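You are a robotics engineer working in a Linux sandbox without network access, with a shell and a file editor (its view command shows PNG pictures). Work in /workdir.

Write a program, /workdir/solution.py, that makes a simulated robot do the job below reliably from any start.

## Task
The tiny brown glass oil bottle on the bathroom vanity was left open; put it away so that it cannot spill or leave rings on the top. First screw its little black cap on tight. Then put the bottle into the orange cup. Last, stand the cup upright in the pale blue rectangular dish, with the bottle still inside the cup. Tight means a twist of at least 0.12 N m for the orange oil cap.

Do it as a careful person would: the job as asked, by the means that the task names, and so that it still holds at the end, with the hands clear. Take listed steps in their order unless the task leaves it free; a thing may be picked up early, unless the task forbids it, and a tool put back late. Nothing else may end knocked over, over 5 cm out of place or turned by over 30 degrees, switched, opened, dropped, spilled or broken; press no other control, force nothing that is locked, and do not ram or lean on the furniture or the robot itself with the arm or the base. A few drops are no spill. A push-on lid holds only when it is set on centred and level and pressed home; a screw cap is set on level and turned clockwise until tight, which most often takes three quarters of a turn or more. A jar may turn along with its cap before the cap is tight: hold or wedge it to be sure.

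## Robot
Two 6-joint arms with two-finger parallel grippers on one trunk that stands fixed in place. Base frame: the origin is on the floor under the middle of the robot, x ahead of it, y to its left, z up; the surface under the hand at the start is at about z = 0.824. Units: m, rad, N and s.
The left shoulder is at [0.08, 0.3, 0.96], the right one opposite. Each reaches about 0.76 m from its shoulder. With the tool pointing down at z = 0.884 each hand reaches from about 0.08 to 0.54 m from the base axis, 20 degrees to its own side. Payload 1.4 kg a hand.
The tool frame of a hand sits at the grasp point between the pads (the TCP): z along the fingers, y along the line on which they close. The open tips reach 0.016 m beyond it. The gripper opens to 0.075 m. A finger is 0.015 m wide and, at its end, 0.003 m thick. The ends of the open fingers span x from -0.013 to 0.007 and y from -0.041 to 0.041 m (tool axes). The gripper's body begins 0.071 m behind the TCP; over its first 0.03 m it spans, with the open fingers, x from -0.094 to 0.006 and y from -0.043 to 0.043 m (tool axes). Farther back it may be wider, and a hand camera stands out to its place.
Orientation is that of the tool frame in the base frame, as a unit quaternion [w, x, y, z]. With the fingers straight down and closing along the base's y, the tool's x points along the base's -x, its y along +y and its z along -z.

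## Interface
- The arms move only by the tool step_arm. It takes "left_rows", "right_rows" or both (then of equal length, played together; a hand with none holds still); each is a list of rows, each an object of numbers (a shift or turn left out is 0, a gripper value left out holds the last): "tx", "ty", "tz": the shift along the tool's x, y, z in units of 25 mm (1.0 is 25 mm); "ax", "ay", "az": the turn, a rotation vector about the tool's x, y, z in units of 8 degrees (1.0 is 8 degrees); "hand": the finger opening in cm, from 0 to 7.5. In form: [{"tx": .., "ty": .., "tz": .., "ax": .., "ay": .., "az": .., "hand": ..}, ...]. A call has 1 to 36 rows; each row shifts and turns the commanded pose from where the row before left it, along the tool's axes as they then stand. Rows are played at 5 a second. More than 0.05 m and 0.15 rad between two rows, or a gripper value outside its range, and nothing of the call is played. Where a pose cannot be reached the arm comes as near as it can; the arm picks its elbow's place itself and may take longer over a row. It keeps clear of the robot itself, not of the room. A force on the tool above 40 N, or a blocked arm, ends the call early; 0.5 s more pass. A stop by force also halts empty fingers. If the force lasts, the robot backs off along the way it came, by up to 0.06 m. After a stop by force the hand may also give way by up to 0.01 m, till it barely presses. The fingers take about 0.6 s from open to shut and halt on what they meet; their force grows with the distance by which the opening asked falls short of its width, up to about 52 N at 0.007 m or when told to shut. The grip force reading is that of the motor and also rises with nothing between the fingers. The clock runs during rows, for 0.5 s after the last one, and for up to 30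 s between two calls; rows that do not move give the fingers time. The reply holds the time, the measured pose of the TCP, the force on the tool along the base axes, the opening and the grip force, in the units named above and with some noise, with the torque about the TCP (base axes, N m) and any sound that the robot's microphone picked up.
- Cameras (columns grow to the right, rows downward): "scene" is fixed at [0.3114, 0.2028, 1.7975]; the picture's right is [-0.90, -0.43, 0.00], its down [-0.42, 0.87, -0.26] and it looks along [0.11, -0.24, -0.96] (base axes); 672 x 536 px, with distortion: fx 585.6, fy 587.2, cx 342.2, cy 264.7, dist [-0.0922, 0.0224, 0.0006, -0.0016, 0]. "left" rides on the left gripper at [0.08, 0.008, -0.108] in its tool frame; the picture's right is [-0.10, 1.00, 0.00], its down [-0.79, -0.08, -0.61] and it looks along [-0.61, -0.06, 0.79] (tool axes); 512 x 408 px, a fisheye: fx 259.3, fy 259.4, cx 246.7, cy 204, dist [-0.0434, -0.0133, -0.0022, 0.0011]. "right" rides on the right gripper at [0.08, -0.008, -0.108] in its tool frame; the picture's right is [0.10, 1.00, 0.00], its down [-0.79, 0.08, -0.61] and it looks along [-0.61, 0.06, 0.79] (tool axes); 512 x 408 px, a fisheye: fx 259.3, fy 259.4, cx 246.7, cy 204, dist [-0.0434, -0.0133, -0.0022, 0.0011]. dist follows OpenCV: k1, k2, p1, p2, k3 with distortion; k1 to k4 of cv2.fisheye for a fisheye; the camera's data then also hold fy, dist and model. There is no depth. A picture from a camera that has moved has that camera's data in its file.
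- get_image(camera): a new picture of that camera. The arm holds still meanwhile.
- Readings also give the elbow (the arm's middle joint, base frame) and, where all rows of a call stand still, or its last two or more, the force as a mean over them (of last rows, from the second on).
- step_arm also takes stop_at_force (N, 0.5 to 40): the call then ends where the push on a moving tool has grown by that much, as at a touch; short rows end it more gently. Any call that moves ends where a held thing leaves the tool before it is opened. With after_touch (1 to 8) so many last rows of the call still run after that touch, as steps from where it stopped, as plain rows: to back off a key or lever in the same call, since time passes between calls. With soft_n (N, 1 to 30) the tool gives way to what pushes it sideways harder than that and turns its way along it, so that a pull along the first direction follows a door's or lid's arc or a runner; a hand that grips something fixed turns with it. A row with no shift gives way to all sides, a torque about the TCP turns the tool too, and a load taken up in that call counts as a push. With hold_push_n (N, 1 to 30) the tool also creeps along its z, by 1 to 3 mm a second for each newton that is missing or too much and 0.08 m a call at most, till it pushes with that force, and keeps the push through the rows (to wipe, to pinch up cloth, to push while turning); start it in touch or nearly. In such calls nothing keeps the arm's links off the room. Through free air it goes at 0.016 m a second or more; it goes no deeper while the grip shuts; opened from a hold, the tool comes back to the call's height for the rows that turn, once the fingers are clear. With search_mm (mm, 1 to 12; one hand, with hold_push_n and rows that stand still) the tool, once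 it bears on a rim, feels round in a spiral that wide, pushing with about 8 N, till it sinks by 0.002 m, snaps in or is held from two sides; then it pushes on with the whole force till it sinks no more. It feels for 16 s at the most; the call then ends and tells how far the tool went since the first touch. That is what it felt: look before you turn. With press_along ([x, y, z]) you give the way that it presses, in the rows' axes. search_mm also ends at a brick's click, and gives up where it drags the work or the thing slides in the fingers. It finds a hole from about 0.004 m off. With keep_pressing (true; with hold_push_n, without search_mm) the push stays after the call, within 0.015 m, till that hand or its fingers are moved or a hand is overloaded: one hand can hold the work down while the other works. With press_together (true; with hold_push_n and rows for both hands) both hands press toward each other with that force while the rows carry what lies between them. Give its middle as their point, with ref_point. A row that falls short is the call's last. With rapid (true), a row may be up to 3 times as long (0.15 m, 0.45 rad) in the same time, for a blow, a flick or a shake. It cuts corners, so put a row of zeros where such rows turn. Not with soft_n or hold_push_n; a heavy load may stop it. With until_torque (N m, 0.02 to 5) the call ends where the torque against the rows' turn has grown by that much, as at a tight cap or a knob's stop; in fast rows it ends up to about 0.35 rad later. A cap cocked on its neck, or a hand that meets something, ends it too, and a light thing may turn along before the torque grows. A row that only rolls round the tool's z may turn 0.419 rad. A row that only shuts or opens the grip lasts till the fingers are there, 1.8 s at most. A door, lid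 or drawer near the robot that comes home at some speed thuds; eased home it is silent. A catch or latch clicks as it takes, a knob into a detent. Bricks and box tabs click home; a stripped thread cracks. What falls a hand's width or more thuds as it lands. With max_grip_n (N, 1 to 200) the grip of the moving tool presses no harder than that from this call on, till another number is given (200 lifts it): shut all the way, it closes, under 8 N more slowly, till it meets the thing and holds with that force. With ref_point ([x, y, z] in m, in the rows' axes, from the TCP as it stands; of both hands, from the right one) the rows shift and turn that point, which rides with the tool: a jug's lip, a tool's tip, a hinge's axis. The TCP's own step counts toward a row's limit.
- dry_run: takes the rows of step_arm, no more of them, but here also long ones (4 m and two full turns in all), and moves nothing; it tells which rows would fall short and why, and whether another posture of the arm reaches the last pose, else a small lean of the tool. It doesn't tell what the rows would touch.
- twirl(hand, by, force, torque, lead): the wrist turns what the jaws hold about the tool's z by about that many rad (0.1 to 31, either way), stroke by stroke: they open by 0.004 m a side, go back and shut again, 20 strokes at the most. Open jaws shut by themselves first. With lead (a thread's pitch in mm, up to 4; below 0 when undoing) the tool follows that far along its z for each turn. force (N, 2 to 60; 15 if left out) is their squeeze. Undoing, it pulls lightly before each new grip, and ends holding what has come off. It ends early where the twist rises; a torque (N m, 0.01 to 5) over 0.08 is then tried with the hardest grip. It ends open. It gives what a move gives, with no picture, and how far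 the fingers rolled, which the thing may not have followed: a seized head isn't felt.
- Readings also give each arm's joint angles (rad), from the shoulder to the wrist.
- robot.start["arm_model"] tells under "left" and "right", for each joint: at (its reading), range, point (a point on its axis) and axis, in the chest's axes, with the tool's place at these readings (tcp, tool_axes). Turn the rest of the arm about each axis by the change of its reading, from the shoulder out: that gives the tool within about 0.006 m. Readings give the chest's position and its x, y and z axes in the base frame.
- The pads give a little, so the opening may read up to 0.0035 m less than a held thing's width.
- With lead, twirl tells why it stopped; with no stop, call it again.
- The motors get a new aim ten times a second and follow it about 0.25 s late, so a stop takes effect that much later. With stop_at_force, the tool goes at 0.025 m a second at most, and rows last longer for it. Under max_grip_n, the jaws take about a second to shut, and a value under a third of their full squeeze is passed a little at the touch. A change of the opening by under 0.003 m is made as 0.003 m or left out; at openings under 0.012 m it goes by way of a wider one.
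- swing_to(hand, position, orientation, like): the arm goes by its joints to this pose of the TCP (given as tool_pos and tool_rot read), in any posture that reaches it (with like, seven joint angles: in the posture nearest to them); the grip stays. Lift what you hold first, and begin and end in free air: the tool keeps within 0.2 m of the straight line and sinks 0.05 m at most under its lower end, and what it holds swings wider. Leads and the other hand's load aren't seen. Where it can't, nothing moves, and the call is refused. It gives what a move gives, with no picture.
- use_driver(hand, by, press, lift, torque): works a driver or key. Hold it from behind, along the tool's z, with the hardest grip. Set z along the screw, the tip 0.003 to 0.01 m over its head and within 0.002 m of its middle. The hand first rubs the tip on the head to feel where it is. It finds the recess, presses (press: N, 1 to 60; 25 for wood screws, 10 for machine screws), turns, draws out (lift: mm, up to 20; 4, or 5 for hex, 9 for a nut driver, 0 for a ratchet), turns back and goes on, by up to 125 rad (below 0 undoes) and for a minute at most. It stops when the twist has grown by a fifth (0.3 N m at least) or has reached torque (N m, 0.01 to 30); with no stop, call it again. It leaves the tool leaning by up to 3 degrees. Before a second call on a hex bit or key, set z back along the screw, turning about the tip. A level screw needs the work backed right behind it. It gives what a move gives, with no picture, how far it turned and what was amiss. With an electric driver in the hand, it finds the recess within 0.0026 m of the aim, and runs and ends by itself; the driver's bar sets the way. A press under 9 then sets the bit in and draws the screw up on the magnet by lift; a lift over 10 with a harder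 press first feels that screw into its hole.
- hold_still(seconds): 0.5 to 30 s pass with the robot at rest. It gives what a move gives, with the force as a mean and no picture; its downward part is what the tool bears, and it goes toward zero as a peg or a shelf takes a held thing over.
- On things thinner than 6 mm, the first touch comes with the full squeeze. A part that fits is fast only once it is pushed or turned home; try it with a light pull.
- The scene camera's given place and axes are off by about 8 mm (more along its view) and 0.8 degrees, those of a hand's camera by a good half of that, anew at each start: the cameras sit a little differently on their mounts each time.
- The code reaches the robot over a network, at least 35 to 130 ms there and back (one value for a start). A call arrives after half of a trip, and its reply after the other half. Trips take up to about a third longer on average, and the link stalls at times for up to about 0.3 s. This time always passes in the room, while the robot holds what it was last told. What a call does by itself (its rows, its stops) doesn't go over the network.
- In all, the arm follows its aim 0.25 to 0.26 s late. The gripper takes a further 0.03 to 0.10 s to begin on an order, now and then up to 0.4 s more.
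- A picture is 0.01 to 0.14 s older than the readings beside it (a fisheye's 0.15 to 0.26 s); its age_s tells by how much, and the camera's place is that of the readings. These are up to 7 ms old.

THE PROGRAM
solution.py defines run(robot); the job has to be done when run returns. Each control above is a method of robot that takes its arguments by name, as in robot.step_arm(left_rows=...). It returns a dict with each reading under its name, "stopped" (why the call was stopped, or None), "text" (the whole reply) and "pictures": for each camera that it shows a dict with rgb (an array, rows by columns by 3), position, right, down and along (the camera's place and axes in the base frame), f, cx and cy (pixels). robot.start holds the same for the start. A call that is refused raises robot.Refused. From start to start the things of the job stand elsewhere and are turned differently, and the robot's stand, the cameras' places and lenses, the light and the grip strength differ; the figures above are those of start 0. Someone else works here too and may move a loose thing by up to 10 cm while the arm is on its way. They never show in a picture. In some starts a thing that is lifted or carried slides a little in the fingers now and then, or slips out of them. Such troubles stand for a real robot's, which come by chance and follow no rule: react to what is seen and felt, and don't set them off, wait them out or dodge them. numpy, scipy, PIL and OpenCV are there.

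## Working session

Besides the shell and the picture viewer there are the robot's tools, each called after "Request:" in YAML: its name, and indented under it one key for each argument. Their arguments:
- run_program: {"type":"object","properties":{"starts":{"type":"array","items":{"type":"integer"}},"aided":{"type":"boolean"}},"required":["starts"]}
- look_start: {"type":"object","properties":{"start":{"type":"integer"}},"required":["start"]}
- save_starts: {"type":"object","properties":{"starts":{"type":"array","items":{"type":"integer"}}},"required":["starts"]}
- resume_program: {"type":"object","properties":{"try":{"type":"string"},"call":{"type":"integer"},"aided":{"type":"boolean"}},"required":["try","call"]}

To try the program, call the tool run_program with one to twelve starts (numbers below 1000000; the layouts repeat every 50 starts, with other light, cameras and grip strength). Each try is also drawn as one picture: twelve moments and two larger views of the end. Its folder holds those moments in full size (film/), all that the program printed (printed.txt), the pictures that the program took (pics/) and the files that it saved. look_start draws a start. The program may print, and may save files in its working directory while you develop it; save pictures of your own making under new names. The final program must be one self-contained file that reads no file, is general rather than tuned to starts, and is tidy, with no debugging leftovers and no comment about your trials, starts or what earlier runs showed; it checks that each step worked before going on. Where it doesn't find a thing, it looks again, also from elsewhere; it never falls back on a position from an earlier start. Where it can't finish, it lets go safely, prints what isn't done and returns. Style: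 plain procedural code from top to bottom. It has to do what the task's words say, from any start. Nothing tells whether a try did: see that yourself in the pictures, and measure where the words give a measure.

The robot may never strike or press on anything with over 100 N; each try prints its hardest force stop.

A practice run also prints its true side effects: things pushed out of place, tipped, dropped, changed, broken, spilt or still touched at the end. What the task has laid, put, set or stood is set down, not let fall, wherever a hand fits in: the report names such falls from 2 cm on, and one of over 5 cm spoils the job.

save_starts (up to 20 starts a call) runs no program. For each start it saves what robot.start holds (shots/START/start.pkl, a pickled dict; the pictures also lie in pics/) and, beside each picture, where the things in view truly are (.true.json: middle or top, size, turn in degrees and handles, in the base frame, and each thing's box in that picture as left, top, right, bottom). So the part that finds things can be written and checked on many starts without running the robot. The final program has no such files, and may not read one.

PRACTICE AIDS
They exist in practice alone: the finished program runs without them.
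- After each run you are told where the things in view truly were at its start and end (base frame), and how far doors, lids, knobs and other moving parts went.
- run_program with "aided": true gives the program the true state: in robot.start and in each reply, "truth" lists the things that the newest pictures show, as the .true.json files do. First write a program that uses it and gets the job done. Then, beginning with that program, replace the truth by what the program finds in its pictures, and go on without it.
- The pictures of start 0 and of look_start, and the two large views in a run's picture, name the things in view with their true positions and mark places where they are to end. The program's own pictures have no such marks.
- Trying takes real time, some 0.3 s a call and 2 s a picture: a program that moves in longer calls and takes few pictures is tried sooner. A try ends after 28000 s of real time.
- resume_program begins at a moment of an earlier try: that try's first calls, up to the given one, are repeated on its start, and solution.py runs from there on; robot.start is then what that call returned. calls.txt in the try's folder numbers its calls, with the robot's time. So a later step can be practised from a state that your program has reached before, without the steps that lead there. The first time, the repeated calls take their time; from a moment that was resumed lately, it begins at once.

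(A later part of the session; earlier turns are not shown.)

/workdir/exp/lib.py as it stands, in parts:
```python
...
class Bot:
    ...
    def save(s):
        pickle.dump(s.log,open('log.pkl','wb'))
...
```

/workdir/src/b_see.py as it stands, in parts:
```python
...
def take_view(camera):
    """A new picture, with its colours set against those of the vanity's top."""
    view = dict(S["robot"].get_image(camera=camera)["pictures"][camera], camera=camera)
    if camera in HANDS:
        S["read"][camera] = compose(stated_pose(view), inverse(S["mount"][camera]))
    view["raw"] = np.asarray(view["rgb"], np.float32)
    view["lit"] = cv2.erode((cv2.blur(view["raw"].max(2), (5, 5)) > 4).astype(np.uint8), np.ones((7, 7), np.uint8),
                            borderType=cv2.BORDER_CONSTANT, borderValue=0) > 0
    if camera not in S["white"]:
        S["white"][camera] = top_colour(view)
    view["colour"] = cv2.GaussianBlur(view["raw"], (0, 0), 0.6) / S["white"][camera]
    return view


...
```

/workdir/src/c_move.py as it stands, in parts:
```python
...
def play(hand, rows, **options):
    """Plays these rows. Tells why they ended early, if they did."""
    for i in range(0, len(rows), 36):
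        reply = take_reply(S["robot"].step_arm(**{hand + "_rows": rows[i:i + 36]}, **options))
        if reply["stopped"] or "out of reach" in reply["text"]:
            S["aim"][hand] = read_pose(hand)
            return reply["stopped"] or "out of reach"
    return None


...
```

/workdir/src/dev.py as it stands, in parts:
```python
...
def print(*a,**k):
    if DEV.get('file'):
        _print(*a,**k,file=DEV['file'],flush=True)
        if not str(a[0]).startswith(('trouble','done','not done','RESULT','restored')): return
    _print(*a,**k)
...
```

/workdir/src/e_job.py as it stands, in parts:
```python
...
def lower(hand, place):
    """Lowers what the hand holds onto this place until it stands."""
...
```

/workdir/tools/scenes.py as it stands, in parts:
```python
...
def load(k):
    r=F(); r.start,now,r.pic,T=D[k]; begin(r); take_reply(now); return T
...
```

View /workdir/runs/033_start42/film.png

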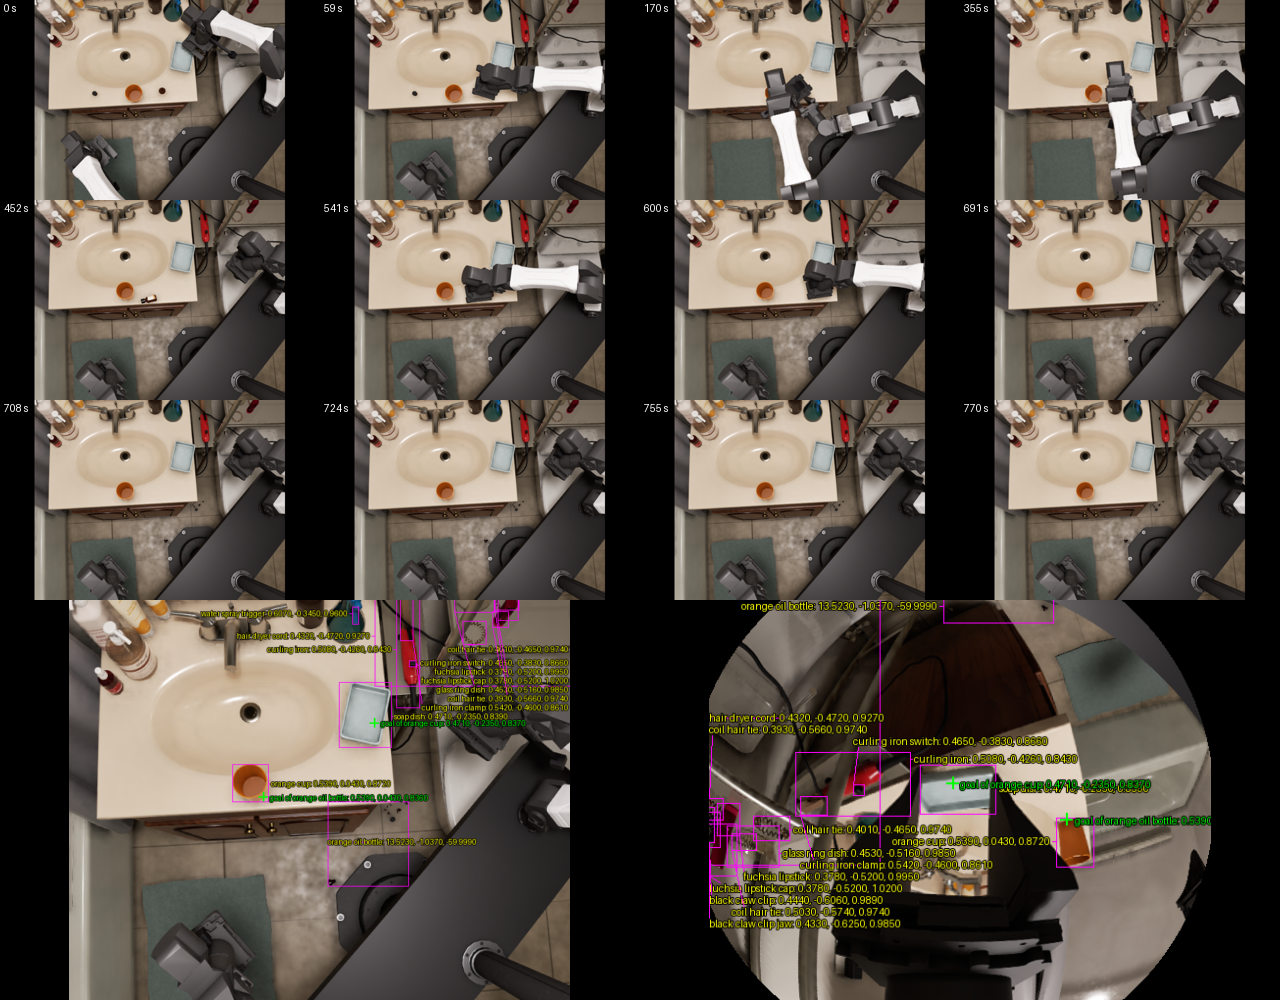

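```bash
cd /workdir && python3 - <<'E'
from PIL import Image, ImageDraw
d="runs/033_start42/pics/"
names="221_scene 235_left 243_scene 259_right 268_right 271_left 277_right 280_scene 286_scene 301_right 308_right 312_left 318_right 320_scene 336_right 345_right 348_left 354_right 356_scene 360_left".split()
W,H=384,306
out=Image.new("RGB",(5*W,4*H))
for i,n in enumerate(names):
    im=Image.open(d+n+".png").convert("RGB")
    if "scene" in n: im=im.crop((200,180,392,333))
    im=im.resize((W,H),Image.LANCZOS)
    ImageDraw.Draw(im).text((5,5),n,fill=(255,255,0))
    out.paste(im,((i%5)*W,(i//5)*H))
out.save("m42.png")
E
sed -n 205,330p runs/033_start42/calls.txt | tr '\n' ';' | sed 's/step_arm/m/g; s/get_image/PIC/g; s/ s / /g'
```

```text
205 443.5 m;206 444.3 m;207 447.7 m;208 447.8 PIC;209 452.2 PIC;210 452.3 PIC;211 454.4 m;212 458.9 m;213 459.7 m;214 459.8 PIC;215 460.0 PIC;216 462.0 m;217 465.4 m;218 468.8 m;219 469.5 m;220 469.6 PIC;221 471.1 m;222 474.5 m;223 475.3 m;224 475.3 PIC;225 478.8 m;226 482.2 m;227 485.0 m;228 489.2 m;229 492.6 m;230 493.7 m;231 494.5 m;232 494.6 PIC;233 498.0 m;234 498.8 m;235 498.9 PIC;236 502.0 m;237 506.1 m;238 507.5 m;239 509.7 m;240 510.5 m;241 510.5 PIC;242 517.4 m;243 517.5 PIC;244 520.2 m;245 523.9 m;246 524.6 m;247 524.7 PIC;248 531.2 m;249 531.3 PIC;250 534.2 PIC;251 534.3 PIC;252 536.2 m;253 540.1 m;254 540.9 m;255 540.9 PIC;256 541.1 PIC;257 543.2 m;258 546.6 m;259 547.4 m;260 547.4 PIC;261 549.0 m;262 552.3 m;263 553.1 m;264 553.2 PIC;265 556.6 m;266 559.4 m;267 563.6 m;268 567.0 m;269 568.2 m;270 568.9 m;271 569.0 PIC;272 572.7 m;273 573.5 m;274 573.6 PIC;275 577.1 m;276 581.1 m;277 582.5 m;278 584.6 m;279 585.4 m;280 585.5 PIC;281 592.0 m;282 592.1 PIC;283 593.0 PIC;284 594.0 PIC;285 594.1 PIC;286 596.1 m;287 599.4 m;288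 600.2 m;289 600.2 PIC;290 600.5 PIC;291 602.6 m;292 606.0 m;293 606.8 m;294 606.8 PIC;295 608.3 m;296 611.7 m;297 612.5 m;298 612.5 PIC;299 616.0 m;300 619.4 m;301 623.5 m;302 627.7 m;303 631.0 m;304 632.2 m;305 633.0 m;306 633.0 PIC;307 637.4 m;308 638.2 m;309 638.2 PIC;310 642.2 m;311 646.3 m;312 647.7 m;313 649.9 m;314 650.6 m;315 650.7 PIC;316 654.8 m;317 654.8 PIC;318 659.9 m;319 660.7 m;320 661.5 m;321 661.5 PIC;322 670.7 m;323 670.8 PIC;324 673.3 PIC;325 673.4 PIC;326 678.5 m;327 679.3 m;328 679.4 PIC;329 688.7 m;330 688.9 PIC;
```

View /workdir/m42.png

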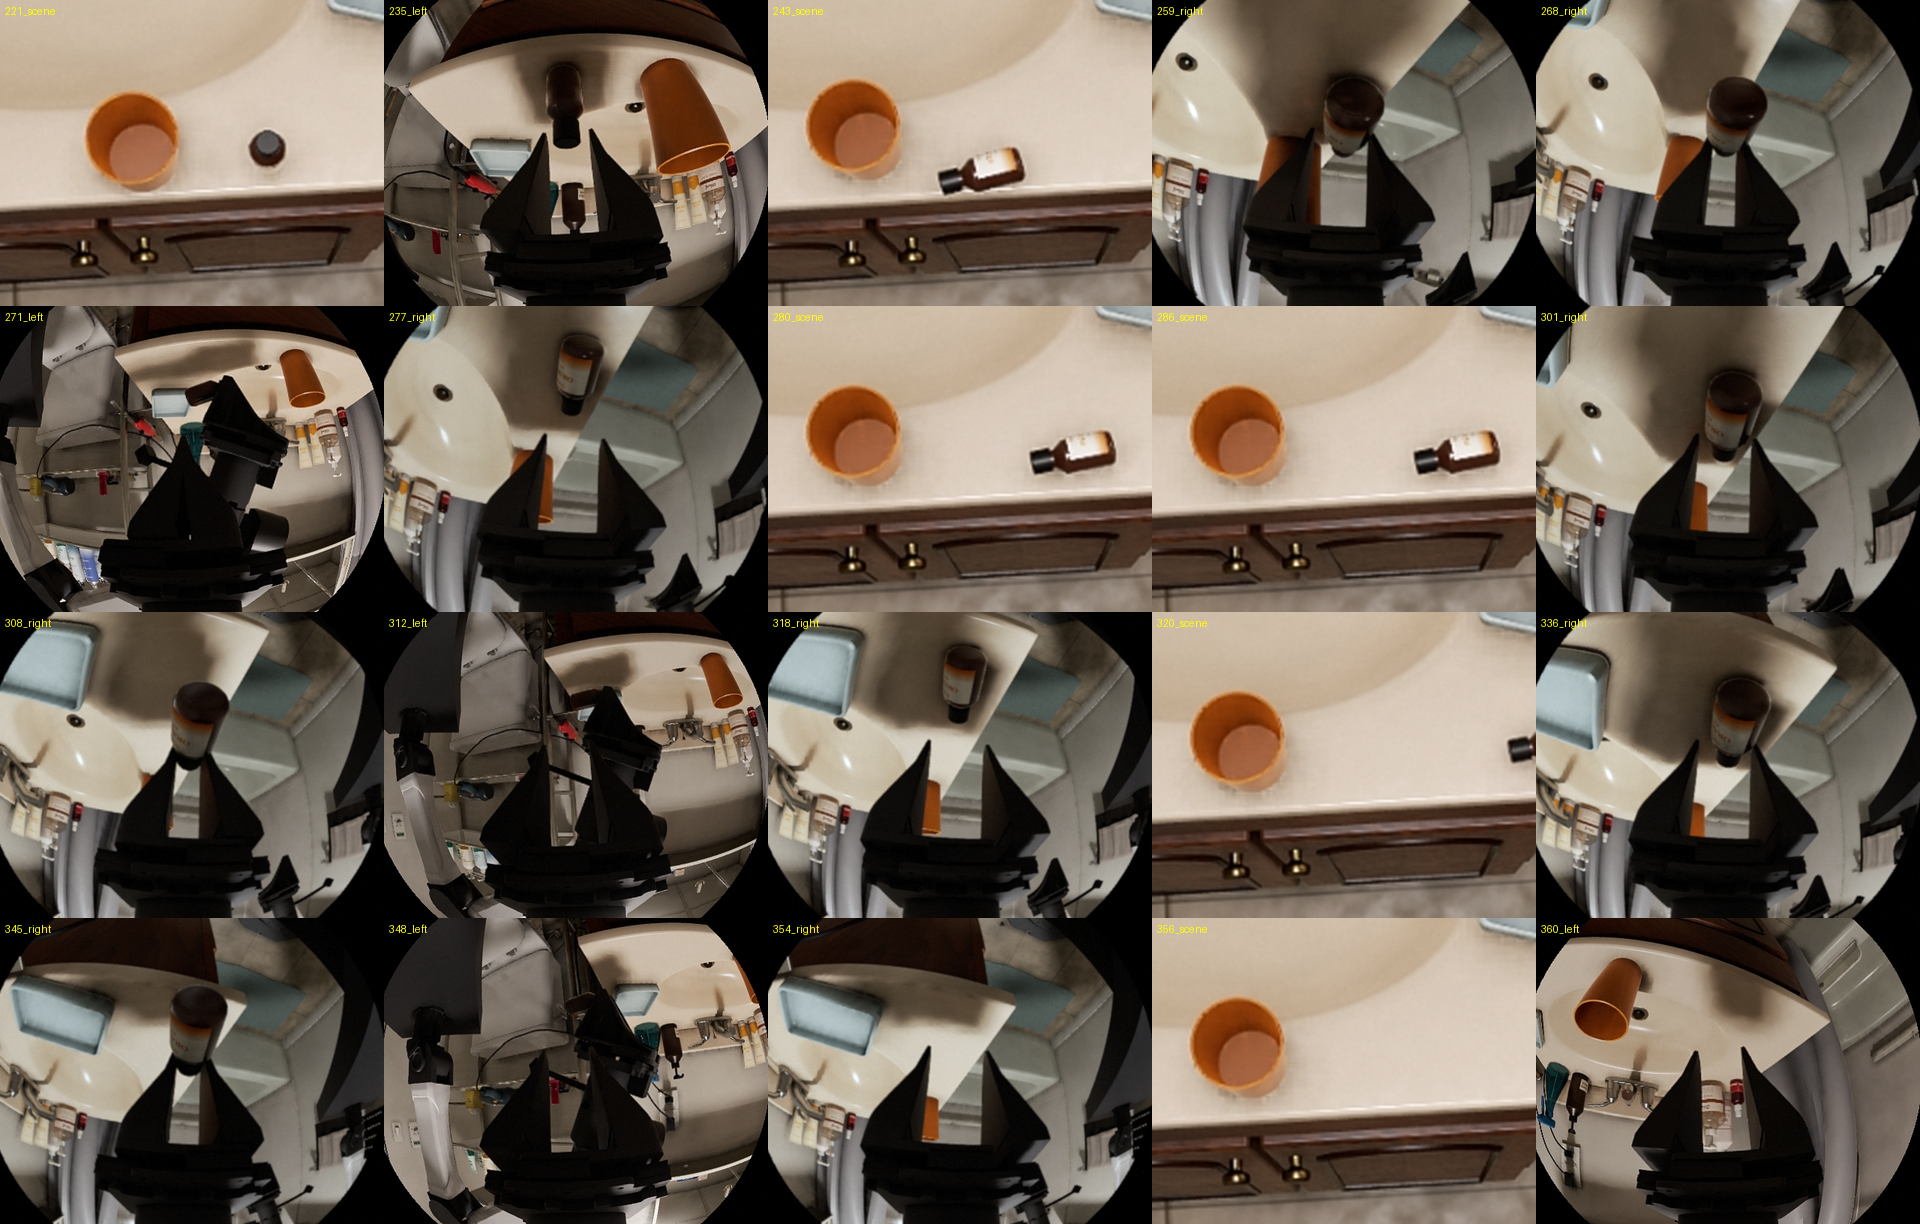

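```bash
cd /workdir; cat src/c_move.py
```

```text
# ---------------------------------------------------------------- moving

class Trouble(Exception):
    """A step did not go as planned."""


def take_reply(reply):
    S["now"] = reply
    for hand in HANDS:
        S["read"][hand] = read_pose(hand)
        note_posture(hand)
    return reply


def play(hand, rows, **options):
    """Plays these rows. Tells why they ended early, if they did."""
    for i in range(0, len(rows), 36):
        reply = take_reply(S["robot"].step_arm(**{hand + "_rows": rows[i:i + 36]}, **options))
        if reply["stopped"] or "out of reach" in reply["text"]:
            S["aim"][hand] = read_pose(hand)
            return reply["stopped"] or "out of reach"
    return None


def command(hand, aims, step=0.025, swing=0.12, **options):
    """Leads the commanded pose through these aims, by so much a row at the most."""
    rows, start = [], S["aim"][hand]
    for aim in aims:
        d = difference(aim, start)
        n = int(max(np.linalg.norm(d[:3]) / step, np.linalg.norm(d[3:]) / swing)) + 1
        for i in range(n):
            R = between(start, aim, i / n)[1]
            numbers = np.r_[d[:3] @ R / 0.025, d[3:] @ R / (8 * DEG)] / n
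            rows.append(dict(zip(("tx", "ty", "tz", "ax", "ay", "az"), map(float, numbers))))
        start = aim
    S["aim"][hand] = start
    return play(hand, rows, **options)


def go(hand, *poses, **options):
    """Moves the tool through these true poses."""
    stop = command(hand, [as_read(hand, pose) for pose in poses], **options)
    if stop:
        raise Trouble(f"the {hand} hand was stopped on its way ({stop})")


TREMOR = np.array([16, 28, -28, 28, 28, 14]) * 1e-3
STIFFNESS = np.array([80.0, 80.0, 80.0, 10.0, 10.0, 10.0])


def joint_effects(hand):
    """How the tool shifts and turns with each joint."""
    tool, points, axes = chain(hand, read_joints(hand))
    return np.vstack([np.cross(axes, tool[0] - points).T, axes.T])


def ease(hand, shift, twist=0 * UP):
    """Shifts and turns the command with a fading tremor, which frees the joints from their friction."""
    tremor, rows = joint_effects(hand) @ TREMOR, np.clip(np.linalg.norm(twist) / 0.025, 5, 12)
    start, aims = S["aim"][hand], []
    for i in range(1, 15):
        d = np.r_[shift, twist] * min(1, i / rows) + tremor * (1 - i / 14) * (-1) ** i
        aims.append((start[0] + d[:3], turn(d[3:]) @ start[1]))
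    stop = command(hand, aims, step=0.048, swing=0.148)
    S["stance"][hand]["side"] = np.zeros(6)
    if stop:
        raise Trouble(f"the {hand} hand was stopped ({stop})")


def ease_to(hand, pose, press=0.0):
    """Eases the tool toward this true pose, at which it is to press down with so many newtons."""
    S["stance"][hand]["side"], J = np.zeros(6), joint_effects(hand)
    error = difference(as_read(hand, pose), S["aim"][hand]) - press * J @ (J[2] / STIFFNESS)
    ease(hand, error[:3], error[3:])


def settle(hand, pose, within=1.2 * MM, tries=4):
    """Eases the tool on through free air until it truly is at this pose."""
    pushed = np.zeros(3)
    for _ in range(tries):
        error = difference(pose, tool_pose(hand))
        if np.linalg.norm(error[:3] * [1, 1, 0.6]) < within and np.linalg.norm(error[3:]) < 1.2 * DEG:
            break
        ease_to(hand, pose)
        pushed += S["aim"][hand][0] - read_pose(hand)[0]
        if np.linalg.norm(pushed) > 0.022:
            raise Trouble(f"the {hand} hand is held up by something")
        S["aim"][hand] = between(S["aim"][hand], read_pose(hand), 0.7)


def come_to_rest(hand):
    for _ in range(5):
        before = read_joints(hand)
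        play(hand, [{}])
        if np.abs(read_joints(hand) - before).max() < 0.004:
            break


def set_fingers(hand, width, force=None):
    options = {} if force is None else {"max_grip_n": force}
    play(hand, [{"hand": float(np.clip(width, 0, 0.075) * 100)}, {}, {}], **options)


# ---------------------------------------------------------------- keeping clear

def spread_over(part, spacing):
    """A lattice of points through a part that has eight corners."""
    block = part.reshape(2, 2, 2, 3)
    for axis in range(3):
        low, high = block.take([0], axis), block.take([1], axis)
        steps = np.linspace(0, 1, int(np.linalg.norm(high - low, axis=-1).max() / spacing) + 2)
        block = np.concatenate([low + (high - low) * t for t in steps], axis)
    return block


@functools.lru_cache
def hand_model(width_mm):
    """Points that fill the hand at this opening, points along its edges and its parts' faces, in tool axes."""
    parts, edges = hand_shape(width_mm * MM), []
    for part in parts:
        block = spread_over(part, 0.005)
        ends = sum((i == 0) | (i == i.max()) for i in np.indices(block.shape[:3]))
        edges.append(block[ends > 1])
    return {"fill": np.vstack([spread_over(part, 0.012).reshape(-1, 3) for part in parts]), "edges": np.vstack(edges),
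            "faces": np.array([ConvexHull(part).equations for part in parts])}


def least_gap(beyond):
    """The least distance to a convex body, given how far each point lies beyond each of its faces."""
    return (np.linalg.norm(np.maximum(beyond, 0), axis=1) + np.minimum(beyond.max(1), 0)).min()


def gaps_to_things(points, ignore=()):
    """How near these points come to the cap, the bottle, the cup and the dish."""
    gaps = np.ones(4)
    for i, name in enumerate(SHAPES):
        if name in S["known"] and name not in ignore:
            v = points - place_of(name)
            gaps[i] = least_gap(np.c_[np.hypot(v[:, 0], v[:, 1]) - radius(name), v[:, 2] - height(name)])
    if S["dish"] and "dish" not in ignore:
        gaps[3] = least_gap(np.abs(apply(inverse(S["dish"]), points)) - DISH)
    return gaps


def gap_between_hands(first, second):
    """The distance between two hands, each given by its pose and opening."""
    gaps = [0.05]
    for (pose, width), (other, other_width) in ((first, second), (second, first)):
        points = apply(compose(inverse(other), pose), hand_model(round(width / MM))["edges"])
        points = points[(np.abs(points - [0, 0, -0.09]) < [0.14, 0.1, 0.14]).all(1)]
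        if len(points):
            faces = hand_model(round(other_width / MM))["faces"]
            gaps.append((faces[..., :3] @ points.T + faces[..., 3:]).max(1).min())
    return min(gaps)


def clearances(hand, pose, width, ignore=(), partner=None):
    """How near the hand, at this pose and opening, and its load come to the things, the vanity and the other hand."""
    fill, other = hand_model(round(width / MM))["fill"], HANDS[hand == "left"]
    held = [name for name in S["holder"] if S["holder"][name] == hand]
    load = [apply(local_pose(name), S["shape"][name][0][::2]) for name in held]
    behind_tips = apply(compose(inverse(S["vanity"]), pose), fill[fill[:, 2] < -0.02])
    return np.r_[gaps_to_things(apply(pose, np.vstack([fill, *load])), [*ignore, *held]),
                 least_gap(behind_tips * [-1, -1, 1]),
                 gap_between_hands((pose, width), partner or (tool_pose(other), opening(other)))]


MARGINS = np.array([16, 22, 22, 12, 12, 18]) * MM


def passable(hand, path, care):
    """Whether the hand can follow this path and keep its distance; near an end it may be as close as it is there."""
    width = opening(hand)
    ends = [(pose, clearances(hand, pose, width) - 2 * MM) for pose in (path[0], path[-1])]
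    if not all(reachable(hand, pose) for pose in path[1:-1]):
        return False
    for a, b in zip(path, path[1:]):
        d = difference(b, a)
        n = int(max(np.linalg.norm(d[:3]) / 0.015, np.linalg.norm(d[3:]) / 0.12)) + 1
        for i in range(1, n + 1):
            pose, needed, nearest = between(a, b, i / n), care * MARGINS, 1.0
            for end, gaps in ends:
                away = np.linalg.norm(difference(pose, end) * [1, 1, 0, 0.12, 0.12, 0.12])
                needed = np.minimum(needed, gaps + 0.2 * care * max(0, away - 0.05))
                nearest = min(nearest, away + abs(pose[0][2] - end[0][2]))
            if np.any(clearances(hand, pose, width) < needed) or i % 2 and nearest > 0.02 and not reachable(hand, pose):
                return False
    return True


def parked(hand):
    side = 1 if hand == "left" else -1
    return np.array([0.29 + 0.04 * side, 0.29 * side, TOP + 0.16]), leaning(-side * 10 * DEG, 20 * DEG)


def raised(pose, level):
    """A list with this pose lifted to so high over the top, or an empty one if it is that high."""
    rise = TOP + level - pose[0][2]
    return [shifted(pose, UP * rise)] if rise > 3 * MM else []


def plain_paths(hand, start, goal, least):
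    """Ways that go up, across and down, the low ones first."""
    aside = parked(hand)[0], leaning(azimuth_of(parked(hand)), tilt_of(start))
    paths = []
    for via in ([], [aside if hand in S["grip"] else parked(hand)]):
        for level in [least] + [level for level in (0.07, 0.1, 0.13, 0.16, 0.2) if level > least]:
            paths.append([start, *raised(start, level), *via, *raised(goal, level), goal])
    return paths


def detours(start, goal):
    """Ways through two poses picked by chance, ever farther off the straight line."""
    chance = np.random.default_rng(0)
    return [[start, *[shifted(between(start, goal, t), chance.uniform([-1, -1, 0], [0.5, 1, 1.2]) * reach)
                      for t in (chance.uniform(0, 0.3), chance.uniform(0.6, 1))], goal]
            for reach in np.linspace(0.04, 0.16, 120)]


def travel(hand, goal, least=0.0, **options):
    """Moves the hand to goal by a free way, if it can with its TCP at least so high over the top in between."""
    start = tool_pose(hand)
    plain, others = plain_paths(hand, start, goal, least), detours(start, goal)
    for paths, care in ((plain, 1.0), (plain, 0.7), (others, 0.8), (plain + others, 0.4)):
        for path in paths:
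            if passable(hand, path, care):
                return go(hand, *path[1:], **options)
    raise Trouble(f"the {hand} hand has no free way")
```

```bash
cd /workdir && grep -n "^def " src/b_see.py | tr '\n' ' '; echo; sed -n '/^def find_thing/,/^def find_dish/p' src/b_see.py | head -120; cat tools/state.py tools/mocklie.py exp/x10.py mk.sh
```

```text
3:def stated_pose(picture): 8:def camera_pose(view, x=None): 15:def bend(angle, k): 20:def project(view, camera, points): 37:def fisheye_rays(view): 48:def take_view(camera): 62:def top_colour(view): 71:def sample(image, pixels): 78:def ramp(v, low, high): 82:def likeness(name, colour): 93:def contrast(name, inside, outside): 104:def part_outline(corners, eye, step): 119:def pixels_and_normals(view, camera, points, ways): 125:def shape_outline(view, camera, parts): 137:def finger_outline(hand): 147:def outline_of(view, name, camera, most=1000): 164:def paint(view, camera, parts): 173:def grown(mask, by): 177:def covered(view, name, x): 199:def clear_pixels(view, name, x=None): 213:def seen_from(view, name, x=None): 219:def pixel_slopes(view, camera, points): 226:def outline_score(view, name, pixels, normals, trust, clear, least_visible=0.3): 234:def find_edges(view, name, pixels, normals, reach): 249:def rough_match(view, name, J, x, P, widest): 272:def fit_outlines(view, names, J, widest=60): 313:def share_in_view(view, name): 319:def study(view): 341:def grid(xs, ys, z=0.0): 346:def best_edge(view, origin, angles, offsets, span): 359:def find_vanity(view): 371:def on_ledge(points): 377:def search(view, name, rests, near=None): 397:def find_thing(view, name, near): 409:def dish_scores(view, points, angles): 429:def find_dish(view): 
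def find_thing(view, name, near):
    """The pose in which the picture shows this thing, or None. The capped bottle may also have fallen over."""
    score, pose = search(view, name, [(0 * UP, np.eye(3))], near)
    if name == "bottle" and "cap on" in S["done"] and score < 0.85:
        lying = [(UP * radius(name) - heading(angle) * 0.7 * height(name), turn(UP * angle) @ turn([0, np.pi / 2, 0]))
                 for angle in np.arange(0, 360, 15) * DEG]
        other_score, other = search(view, name, lying, near)
        if other_score > score + 0.1:
            score, pose = other_score, other
    return pose if score > (0.75 if name == "cap" else 0.6) else None


def dish_scores(view, points, angles):
    """How well a rectangle of the dish's size, at each of these points and turns, matches a pale blue patch."""
    camera = camera_pose(view)
    pixels = project(view, camera, points + UP * 0.8 * DISH[2])
    clear = sample(clear_pixels(view, "dish"), pixels) * (unit(camera[0] - points)[..., 2] > 0.55)
    logs = np.log(sample(view["colour"], pixels) + 10)
    blue = logs[..., 2] - logs[..., 0]
    pale = (blue < 0.45) & (logs.max(-1) > np.percentile(logs.max(-1), 90) - 0.9)
    layers = np.dstack([clear] + [clear * pale * ramp(blue, least, 1.4 * least) for least in (0.04, 0.07, 0.11)])
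    scores = []
    for angle in angles:
        beyond = (np.abs(grid(*[np.arange(-32, 33) * DISH_CELL] * 2) @ turn(UP * angle))[..., :2] - DISH[:2]).max(-1)
        inside = ramp(-beyond, -DISH_CELL / 2, DISH_CELL / 2)
        inner, outer = (cv2.filter2D(layers.astype(np.float32), -1, part / part.sum())
                        for part in (inside, (1 - inside) * (beyond < 12 * MM)))
        scores.append((inner[..., 1:] / np.maximum(inner[..., :1], 0.8)
                       - 0.7 * outer[..., 1:] / np.maximum(outer[..., :1], 0.1)).max(-1))
    return np.array(scores)


def find_dish(view):
"""load(run, call): replays a run with its own program up to the given call; gives the program's globals. hook(g,i) is called before each call."""
import pickle,sys,os,io,contextlib
sys.path.insert(0,'/workdir/tools')
from replay import Replay
class Stop(BaseException): pass
def load(run,call=None,hook=None,at=None,quiet=True,src=None):
    src=src or open(f'/workdir/runs/{run}/solution.py').read()
    os.makedirs('/tmp/rp',exist_ok=True); os.chdir('/tmp/rp'); g={}; exec(src,g); g['DEV']['save']=False
    if quiet: g['print']=lambda *a,**k:None
    r=Replay(run); g['R']=r
    class W:
        Refused=Replay.Refused; start=r.start
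        def __getattr__(s,name):
            def f(**k):
                if hook: hook(g,r.i+1,name,k)
                if call is not None and r.i>=call: raise Stop
                return getattr(r,name)(**k)
            return f
    if at:
        f0=g[at[0]]; n=[0]
        def stop(*a,**k):
            n[0]+=1
            if n[0]==at[1]: g['ARGS']=a; raise Stop
            return f0(*a,**k)
        g[at[0]]=stop
    try: g['_run'](g['_Rec'](W()))
    except (Stop,SystemExit): pass
    except Exception as e: print('ended',repr(e))
    if at: g[at[0]]=f0
    return g
def dump(g,path):
    S=dict(g['S']); S.pop('robot'); S['rays']={}
    S['grip']={h:[n for n in g['GRIPS'] if g['GRIPS'][n] is v][0] for h,v in S['grip'].items()}
    pickle.dump((S,g.get('ARGS'),g['R'].i),open(path,'wb')); print(path,'call',g['R'].i)
"""python tools/mock.py A B : runs the whole job on layouts A..B with perfect motion and sight; tests planning and code paths."""
exec(open('/workdir/tools/plan0.py').read())
import traceback
M={}
class Mock(Fake):
    class Refused(Exception): pass
    def step_arm(s,**k):
        hand='left' if 'left_rows' in k else 'right'; r=dict(S['now'],stopped=None,text=''); p=M['cmd'][hand]; M['calls']+=1; M['t']+=.5+.2*len(k[hand+'_rows'])
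        for w in k[hand+'_rows']:
            t=np.array([w.get(a,0) for a in('tx','ty','tz')])*.025; a=np.array([w.get(a,0) for a in('ax','ay','az')])*8*DEG
            assert np.linalg.norm(t)<=.05 and np.linalg.norm(a)<=.15
            p=p[0]+p[1]@t,p[1]@turn(a)
            if 'hand' in w:
                wd=w['hand']/100
                if wd==0: wd=M['want']
                r[hand+'_width']=wd
        M['cmd'][hand]=p
        if 'until_torque' in k and S['turned']>350*DEG: r['stopped']='torque'; p=M['cmd'][hand]=read_pose(hand)
        g=S['grip'].get(hand)
        if g:
            foot=compose(tool_pose(hand,None,p),local_pose(g['thing']))[0]; floor=TOP+(.006 if g in(GRIPS['top'],GRIPS['cup']) else 0)
            if g is GRIPS['cap'] and flat_distance(foot,place_of('bottle'))<.03:
                M['n']=M.get('n',0)+(foot[2]<TOP+.06); floor=TOP+(.06 if M['n']<4 else .0545)
            p=shifted(p,UP*max(0,floor-foot[2]))
        q=solve_joints(hand,p,read_joints(hand))
        if q is None: q=solve_joints(hand,p)
        if q is None: print('   UNREACHABLE',hand); r['text']='out of reach'; M['cmd'][hand]=read_pose(hand); return r
        x,y,z,w=Rotation.from_matrix(p[1]).as_quat(); r[hand+'_tool_pos']=list(p[0]); r[hand+'_tool_rot']=[w,x,y,z]; r[hand+'_joint angles']=list(np.insert(q,2,0))
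        return r
def look(camera): M['pics']+=1; return set(S['known']),set()
def bottle_shows_in_cup(v): return 'bottle in cup' in S['done']
_grasp=grasp
def grasp(hand,grip,az,tilt):
    M['want']=grip['width']; M['log'].append(f"{hand[0]}:{[n for n in GRIPS if GRIPS[n] is grip][0]}/{tilt/DEG:.0f}"); _grasp(hand,grip,az,tilt); M['want']=.0182
_passable=passable
def passable(hand,path,care):
    o=_passable(hand,path,care)
    if o and hand in S['grip']: M['log'].append(f"[{max(p[0][2] for p in path)*1e3-path[-1][0][2]*1e3:.0f}{'v' if any(flat_distance(p[0],parked(hand)[0])<.001 for p in path) else ''}]")
    if o and care<1: M['log'].append(f"({hand[0]} care {care})")
    return o
def survey():
    for h in HANDS: go(h,parked(h))
    S['done'].add('things found')
STEPS['things found']=survey
_begin=begin

def see_swing(hand):
    start,tool=local_pose("bottle"),tool_pose(hand); way=np.sign(np.cross(start[1][:, 2], UP @ tool[1])[1])
    foot,S["axes"]["bottle"]=turned_about(start,UP*.009,[0,way*(lean_of('bottle')-(90-M['swing'])*DEG),0]); S["x"][S["slot"]["bottle"]]=np.r_[foot,0,0,0]
    M['log'].append('lean %.0f'%(lean_of('bottle')/DEG))
_lower=lower
def lower(h,p): M['log'].append('lower tilt %.0f'%(tilt_of(tool_pose(h))/DEG)); _lower(h,p)
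_step=Mock.step_arm
def step(s,**k):
    g=dict(S['grip']); S['grip']={h:v for h,v in g.items() if v is not GRIPS['swivel']}; r=_step(s,**k); S['grip']=g; return r
Mock.step_arm=step
rng=np.random.default_rng(int(sys.argv[1]))
for k in range(int(sys.argv[1]),int(sys.argv[2])):
    r=setup(k%30); r.__class__=Mock; t=time.time()
    for h in HANDS: S['x'][S['slot']['sag',h]]=0
    M.clear(); M.update(cmd={h:read_pose(h) for h in HANDS},calls=0,t=0,pics=0,log=[],swing=rng.choice([41,41,30,60]))
    survey(); S['known'].discard('cap'); S['loose'].discard('cap'); S['done']|={'cap on','cap tight'}
    S["shape"]["bottle"] = SHAPES["bottle"][:1] + [SHAPES["cap"][0] + UP * CAP_SEAT]
    while True:
        c=apply(S['vanity'],np.array([rng.uniform(.025,.07),rng.uniform(.12,.36),.0136])); a=rng.uniform(0,2*np.pi)
        if gaps_to_things(c[None],['bottle']).min()>.035: break
    lay_at('bottle',(c-heading(a)*.028,turn(UP*a)@turn([0,np.pi/2,0])))
    try: stand_bottle_up(); res='ok'
    except Trouble as e: res=str(e)
    print(k,vf(c),'dir %.0f'%((a/DEG+180)%360-180),res,' '.join(M['log']),f'{time.time()-t:.0f}s',flush=True)
begin = restore
#!/bin/sh
cd /workdir; cat src/a_base.py src/b_see.py src/c_move.py src/d_look.py src/e_job.py src/f_cap.py src/g_run.py "$@" src/dev.py > solution.py
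```

```bash
cd /workdir && cat src/dev.py tools/plan0.py; sed -n '/^def on_ledge/,/^def find_thing/p' src/b_see.py; sed -n '/^def study/,/^def grid/p' src/b_see.py; cat tools/ed.py
```

```text
# ======== DEV ONLY
import pickle as _pk, time as _time, traceback as _tb
np.set_printoptions(precision=2,suppress=True,linewidth=220)
DEV={'log':[],'truth':{},'n':0,'save':True}
TN={'orange oil cap':'cap','orange oil bottle':'bottle','orange cup':'cup','soap dish':'dish'}
class _Rec:
    def __init__(s,r): s.r=r; s.start=r.start; s.Refused=r.Refused; DEV['log']=[('start',{},r.start)]; DEV['truth']={}; DEV['n']=0; DEV['stops']=0; s.note(r.start)
    def note(s,r):
        for t in r.get('truth',[]) or []:
            if t['name'] in TN: DEV['truth'][TN[t['name']]]=t
    def __getattr__(s,name):
        def f(**k):
            r=getattr(s.r,name)(**k); s.note(r)
            if 'truth' in r: r=dict(r,truth=[t for t in r['truth'] if t['name'] in TN])
            DEV['log'].append((name,k,r))
            if name!='dry_run':
                ex=[l for l in r.get('text','').split('\n') if not l.startswith(('time','left_','right_','chest','taken','left joints allow','right joints allow'))]
                if r.get('stopped') or ex: print('   !!',len(DEV['log'])-1,name,ex)
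            return r
        return f
def overlay(view,sc=2):
    im=cv2.resize(np.asarray(view['rgb'])[...,::-1].copy(),None,fx=sc,fy=sc,interpolation=cv2.INTER_CUBIC)
    for name in (['fingers'] if view['camera'] in HANDS else [])+sorted(S['known']):
        cam=seen_from(view,name); px=project(view,cam,outline_of(view,name,cam)[0]); vis=sample(clear_pixels(view,name),px)
        for u,v in zip(px,vis):
            x,y=((u+.5)*sc-.5).round().astype(int)
            if 0<=x<im.shape[1] and 0<=y<im.shape[0]: im[y,x]=(0,255,0) if v else (255,0,255)
    return im
_fit=fit_outlines
def fit_outlines(view,names,J,*a):
    o=_fit(view,names,J,*a); view.setdefault('fits',{}).update(o[2]); return o
def terr(name):
    t=DEV['truth'].get(name)
    if not t or name not in S['known']: return ''
    p,R=thing_pose(name); c=p+R[:,2]*{'cap':.008,'bottle':.0295,'cup':.0425}[name]
    return f"{name}{((c-t['centre'])*1e3).round(1)}t{np.degrees(np.arccos(R[2,2])):.0f}/{t['tilt']}"
_study=study
def study(view):
    t=_time.process_time(); o=_study(view); DEV['n']+=1
    print(f" pic{DEV['n']} {view['camera']}",' '.join(f"{k}:{v[0]:.2f}/{v[1]:.2f}"+('' if o.get(k) else '!') for k,v in view.get('fits',{}).items()),'|',' '.join(terr(n) for n in SHAPES),f'{_time.process_time()-t:.1f}s')
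    if DEV['save']: cv2.imwrite(f"o{DEV['n']:03d}.jpg",overlay(view),[cv2.IMWRITE_JPEG_QUALITY,92])
    return o
_search=search
def search(view,name,rests,near=None):
    t=_time.process_time(); o=_search(view,name,rests,near); print('   search',view['camera'],name,len(rests),o[1] and (o[1][0]*1e3,o[1][1][:,2]),round(o[0],2),f'{_time.process_time()-t:.1f}s'); return o
def tr(tag=''):
    T=DEV['truth']; print('  T',tag,S['now']['time'],' '.join(f"{n}{[round(v*1e3) for v in T[n]['centre']]}y{T[n]['yaw']:.0f}t{T[n]['tilt']}" for n in('cap','bottle','cup') if n in T))
def st(h,tag=''):
    n=S['now']; print('  ',tag,h,'p',tool_pose(h)[0]*1e3,'lag',difference(S['aim'][h],read_pose(h))*np.r_[[1e3]*3,[57.3]*3],'F',n[h+'_wrist_force'],'T',n[h+'_ft_torque'],'w',n[h+'_width'],n[h+'_finger_force'])
def _trace(name,after=None):
    f=globals()[name]
    def g(*a,**k):
        show=[(np.round(x,3).tolist() if isinstance(x,(np.ndarray,float)) else [n for n in GRIPS if GRIPS[n] is x][0] if isinstance(x,dict) else 'fn' if callable(x) else x) for x in a]
        print(f"> {name} {show} call {len(DEV['log'])-1} t={S['now']['time']:.0f}")
        o=f(*a,**k)
        if after: after(o,*a)
        return o
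    globals()[name]=g
def rel(tag=''):
    az=azimuth_of(tool_pose('left')); F=turn(UP*az); r=cap_from_neck(az); T=DEV['truth']; b=thing_pose('bottle'); c=thing_pose('cap')
    if 'cap' in T and 'bottle' in T: print('  ',tag,'rel',(r*1e3).round(1),'ctr',((apply(c,UP*.008)-apply(b,UP*.0295))@F*1e3).round(1),'TRUE',((np.array(T['cap']['centre'])-T['bottle']['centre'])@F*1e3).round(),T['cap']['tilt'],T['bottle']['tilt'])
    else: print('  ',tag,'rel',(r*1e3).round(1))
_ease=ease
def ease(hand,shift,twist=0*UP):
    _ease(hand,shift,twist)
    if S['holder']['cap']=='left' and S['holder']['bottle'] and np.linalg.norm(cap_from_neck(0))<.03: rel('ease %.1f'%(shift[2]*1e3))
def _tw(o,*a):
    n=S['now']; T=DEV['truth']; print('     twist',o,'turned %.0f'%(S['turned']/DEG),*[f"{k} y{T[k]['yaw']} t{T[k]['tilt']} {T[k]['centre']}" for k in('cap','bottle') if k in T],[r[2]['left_ft_torque'][2] for r in DEV['log'][-2:-1]],[r[2]['right_ft_torque'][2] for r in DEV['log'][-2:-1]])
for _n in('survey','put_cap_on','tighten_cap','put_bottle_in_cup','put_cup_in_dish','let_go','shift_thing','move_cup','set_down','stand_bottle_up','see_swing','seat_cap','carry','locate'): _trace(_n)
_trace('grasp',lambda o,h,*a:(st(h),tr())); _trace('lower',lambda o,h,*a:(st(h),tr())); _trace('release',lambda o,*a:tr()); _trace('twist_cap',_tw)
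_trace('hold_bottle',lambda o,*a:print('   turning',{k:np.round(np.array(v)/DEG).tolist() for k,v in S['turning'].items()}))
STEPS={k:globals()[f.__name__] for k,f in STEPS.items()}
_run=run
_print=print
def print(*a,**k):
    if DEV.get('file'):
        _print(*a,**k,file=DEV['file'],flush=True)
        if not str(a[0]).startswith(('trouble','done','not done','RESULT','restored')): return
    _print(*a,**k)
def run(robot):
    if DEV['save']: DEV['file']=open('dev.txt','w')
    try: _run(_Rec(robot))
    finally: _pk.dump(DEV['log'],open('log.pkl','wb'))
import pickle,sys,json,time
exec(''.join(open('/workdir/src/'+f).read() for f in ('a_base.py','b_see.py','c_move.py','d_look.py','e_job.py','f_cap.py','g_run.py')))
np.set_printoptions(precision=1,suppress=True,linewidth=220)
TN={'orange oil cap':'cap','orange oil bottle':'bottle','orange cup':'cup','soap dish':'dish'}
class Fake:
    def __init__(s,k):
        s.start=pickle.load(open(f'/workdir/shots/{k}/start.pkl','rb')); s.truth={}
        for c in('scene','left','right'):
            for t in json.load(open(f'/workdir/shots/{k}/pics/000_{c}.true.json'))['things']:
                if t['name'] in TN: s.truth[TN[t['name']]]=t
    def get_image(s,camera): return s.start
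def setup(k):
    r=Fake(k); begin(r); S['loose']={'cup','bottle','cap'}
    v=take_view('scene'); find_vanity(v)
    for n in('cup','bottle','cap'):
        if n in r.truth: stand_at(n,r.truth[n]['centre'],.001)
    d=r.truth['dish']; S['dish']=(np.array([*d['centre'][:2],TOP]),turn(UP*d['yaw']*DEG))
    return r
def park_fake():
    for h in HANDS:
        p=parked(h); S['read'][h]=p; S['stance'][h]=posture(h,solve_joints(h,p),np.zeros(6))
def vf(p): return (apply(inverse(S['vanity']),p)[:2]*1e3).round()
def on_ledge(points):
    """Whether these points lie over the part of the top that runs round the front and right of the basin."""
    x, y, _ = np.moveaxis(apply(inverse(S["vanity"]), points), -1, 0)
    return (x > 0) & (y > 0) & (y < 0.65) & (x < np.where(y < 0.14, 0.34, 0.16))


def search(view, name, rests, near=None):
    """How well this thing's outline fits the picture at best, and where on the top, in one of these poses of rest."""
    camera, clear = camera_pose(view), clear_pixels(view, name)
    hints = grown((likeness(name, view["colour"]) > 0.4) * clear, 12 if name == "cup" else 3)
    offsets = grid(np.arange(-14, 15, 2), np.arange(-14, 15, 2)).reshape(-1, 3) * MM @ S["vanity"][1].T
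    cells = apply(S["vanity"], grid(np.arange(0.015, 0.25, 0.03), np.arange(0.015, 0.65, 0.03))).reshape(-1, 3)
    if near is not None:
        cells = cells[np.linalg.norm(cells - near, axis=1) < 0.14]
    best = 0.0, None
    for pose in (shifted(rest, cell) for cell in cells[on_ledge(cells)] for rest in rests):
        if sample(hints, project(view, camera, apply(pose, UP * 0.7 * height(name)) + offsets)).any():
            eye = compose(inverse(pose), camera)
            points, ways, trust = outline_of(view, name, eye, 40)
            pixels, normals = pixels_and_normals(view, eye, points + (offsets @ pose[1])[:, None], ways)
            scores = outline_score(view, name, pixels, normals, trust, clear, 0.65)
            if scores.max() > best[0]:
                best = scores.max(), shifted(pose, offsets[np.argmax(scores)])
    return best


def find_thing(view, name, near):
def study(view):
    """Corrects the belief by one picture. For each thing in view it tells whether it is where it was thought."""
    names = ["fingers"] if view["camera"] in HANDS else []
    names += [name for name in ("cup", "bottle", "cap") if name in S["known"] and share_in_view(view, name) > 0.25]
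    J = {name: slopes(lambda x: seen_from(view, name, x)) for name in names}
    found = {}
    while names:
        x, P, fits = fit_outlines(view, names, J)
        worst = min(names, key=lambda name: fits[name][0] / LEAST_FIT[name] * (fits[name][1] > 0.2))
        if fits[worst][0] >= LEAST_FIT[worst] and fits[worst][1] > 0.2:
            S["x"], S["P"] = x, (P + P.T) / 2
            break
        if fits[worst][1] > 0.2:
            found[worst] = False
        names.remove(worst)
    found.update({name: True for name in names})
    return found


# ---------------------------------------------------------------- finding things
# The vanity's frame lies on its near right corner, with x into the top and y along the front edge.

def grid(xs, ys, z=0.0):
def sub(f,a,b,n=1):
    f='/workdir/src/'+f; s=open(f).read(); assert s.count(a)==n,(f,a,s.count(a)); open(f,'w').write(s.replace(a,b))
```

```bash
cd /workdir && python3 - <<'E'
import pickle,numpy as np
s=pickle.load(open('shots/0/start.pkl','rb'))
print(np.round(np.degrees(s['arm_model']['right']['range'])))
import glob,re
for run in ['022_start79','025_start56','031_start162']:
    L=pickle.load(open(f'runs/{run}/log.pkl','rb'))
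    print(run,type(L),len(L))
    for i,e in enumerate(L):
        try:
            rep=[x for x in e if isinstance(x,dict) and 'text' in x] if not isinstance(e,dict) else [v for v in e.values() if isinstance(v,dict) and 'text' in v]
        except Exception as ex: continue
        for r in rep:
            if r.get('stopped') and 'left the' in r['stopped']:
                print(' ',i,r['stopped'][:70],np.round(r['left_tool_pos'],3),r['left_width'],[l for l in r['text'].splitlines() if 'sound' in l.lower() or 'thud' in l.lower()])
E
```

```text
[[-148.  173.]
 [ -88.  118.]
 [   0.    0.]
 [   2.  175.]
 [ -88.   88.]
 [   2.  178.]
 [-118.  118.]]
022_start79 <class 'list'> 261
  194 stopped in row 7 (left hand): the held thing left the tool; the comman [ 0.471 -0.003  0.958] 0.0 []
025_start56 <class 'list'> 290
  181 stopped in row 8 (left hand): the held thing left the tool; the comman [0.493 0.084 0.907] 0.0 []
  206 stopped in row 7 (left hand): the held thing left the tool; the comman [0.516 0.109 0.906] 0.0 []
031_start162 <class 'list'> 241
  160 stopped in row 8 (left hand): the held thing left the tool; the comman [0.435 0.032 0.959] 0.0 []
```

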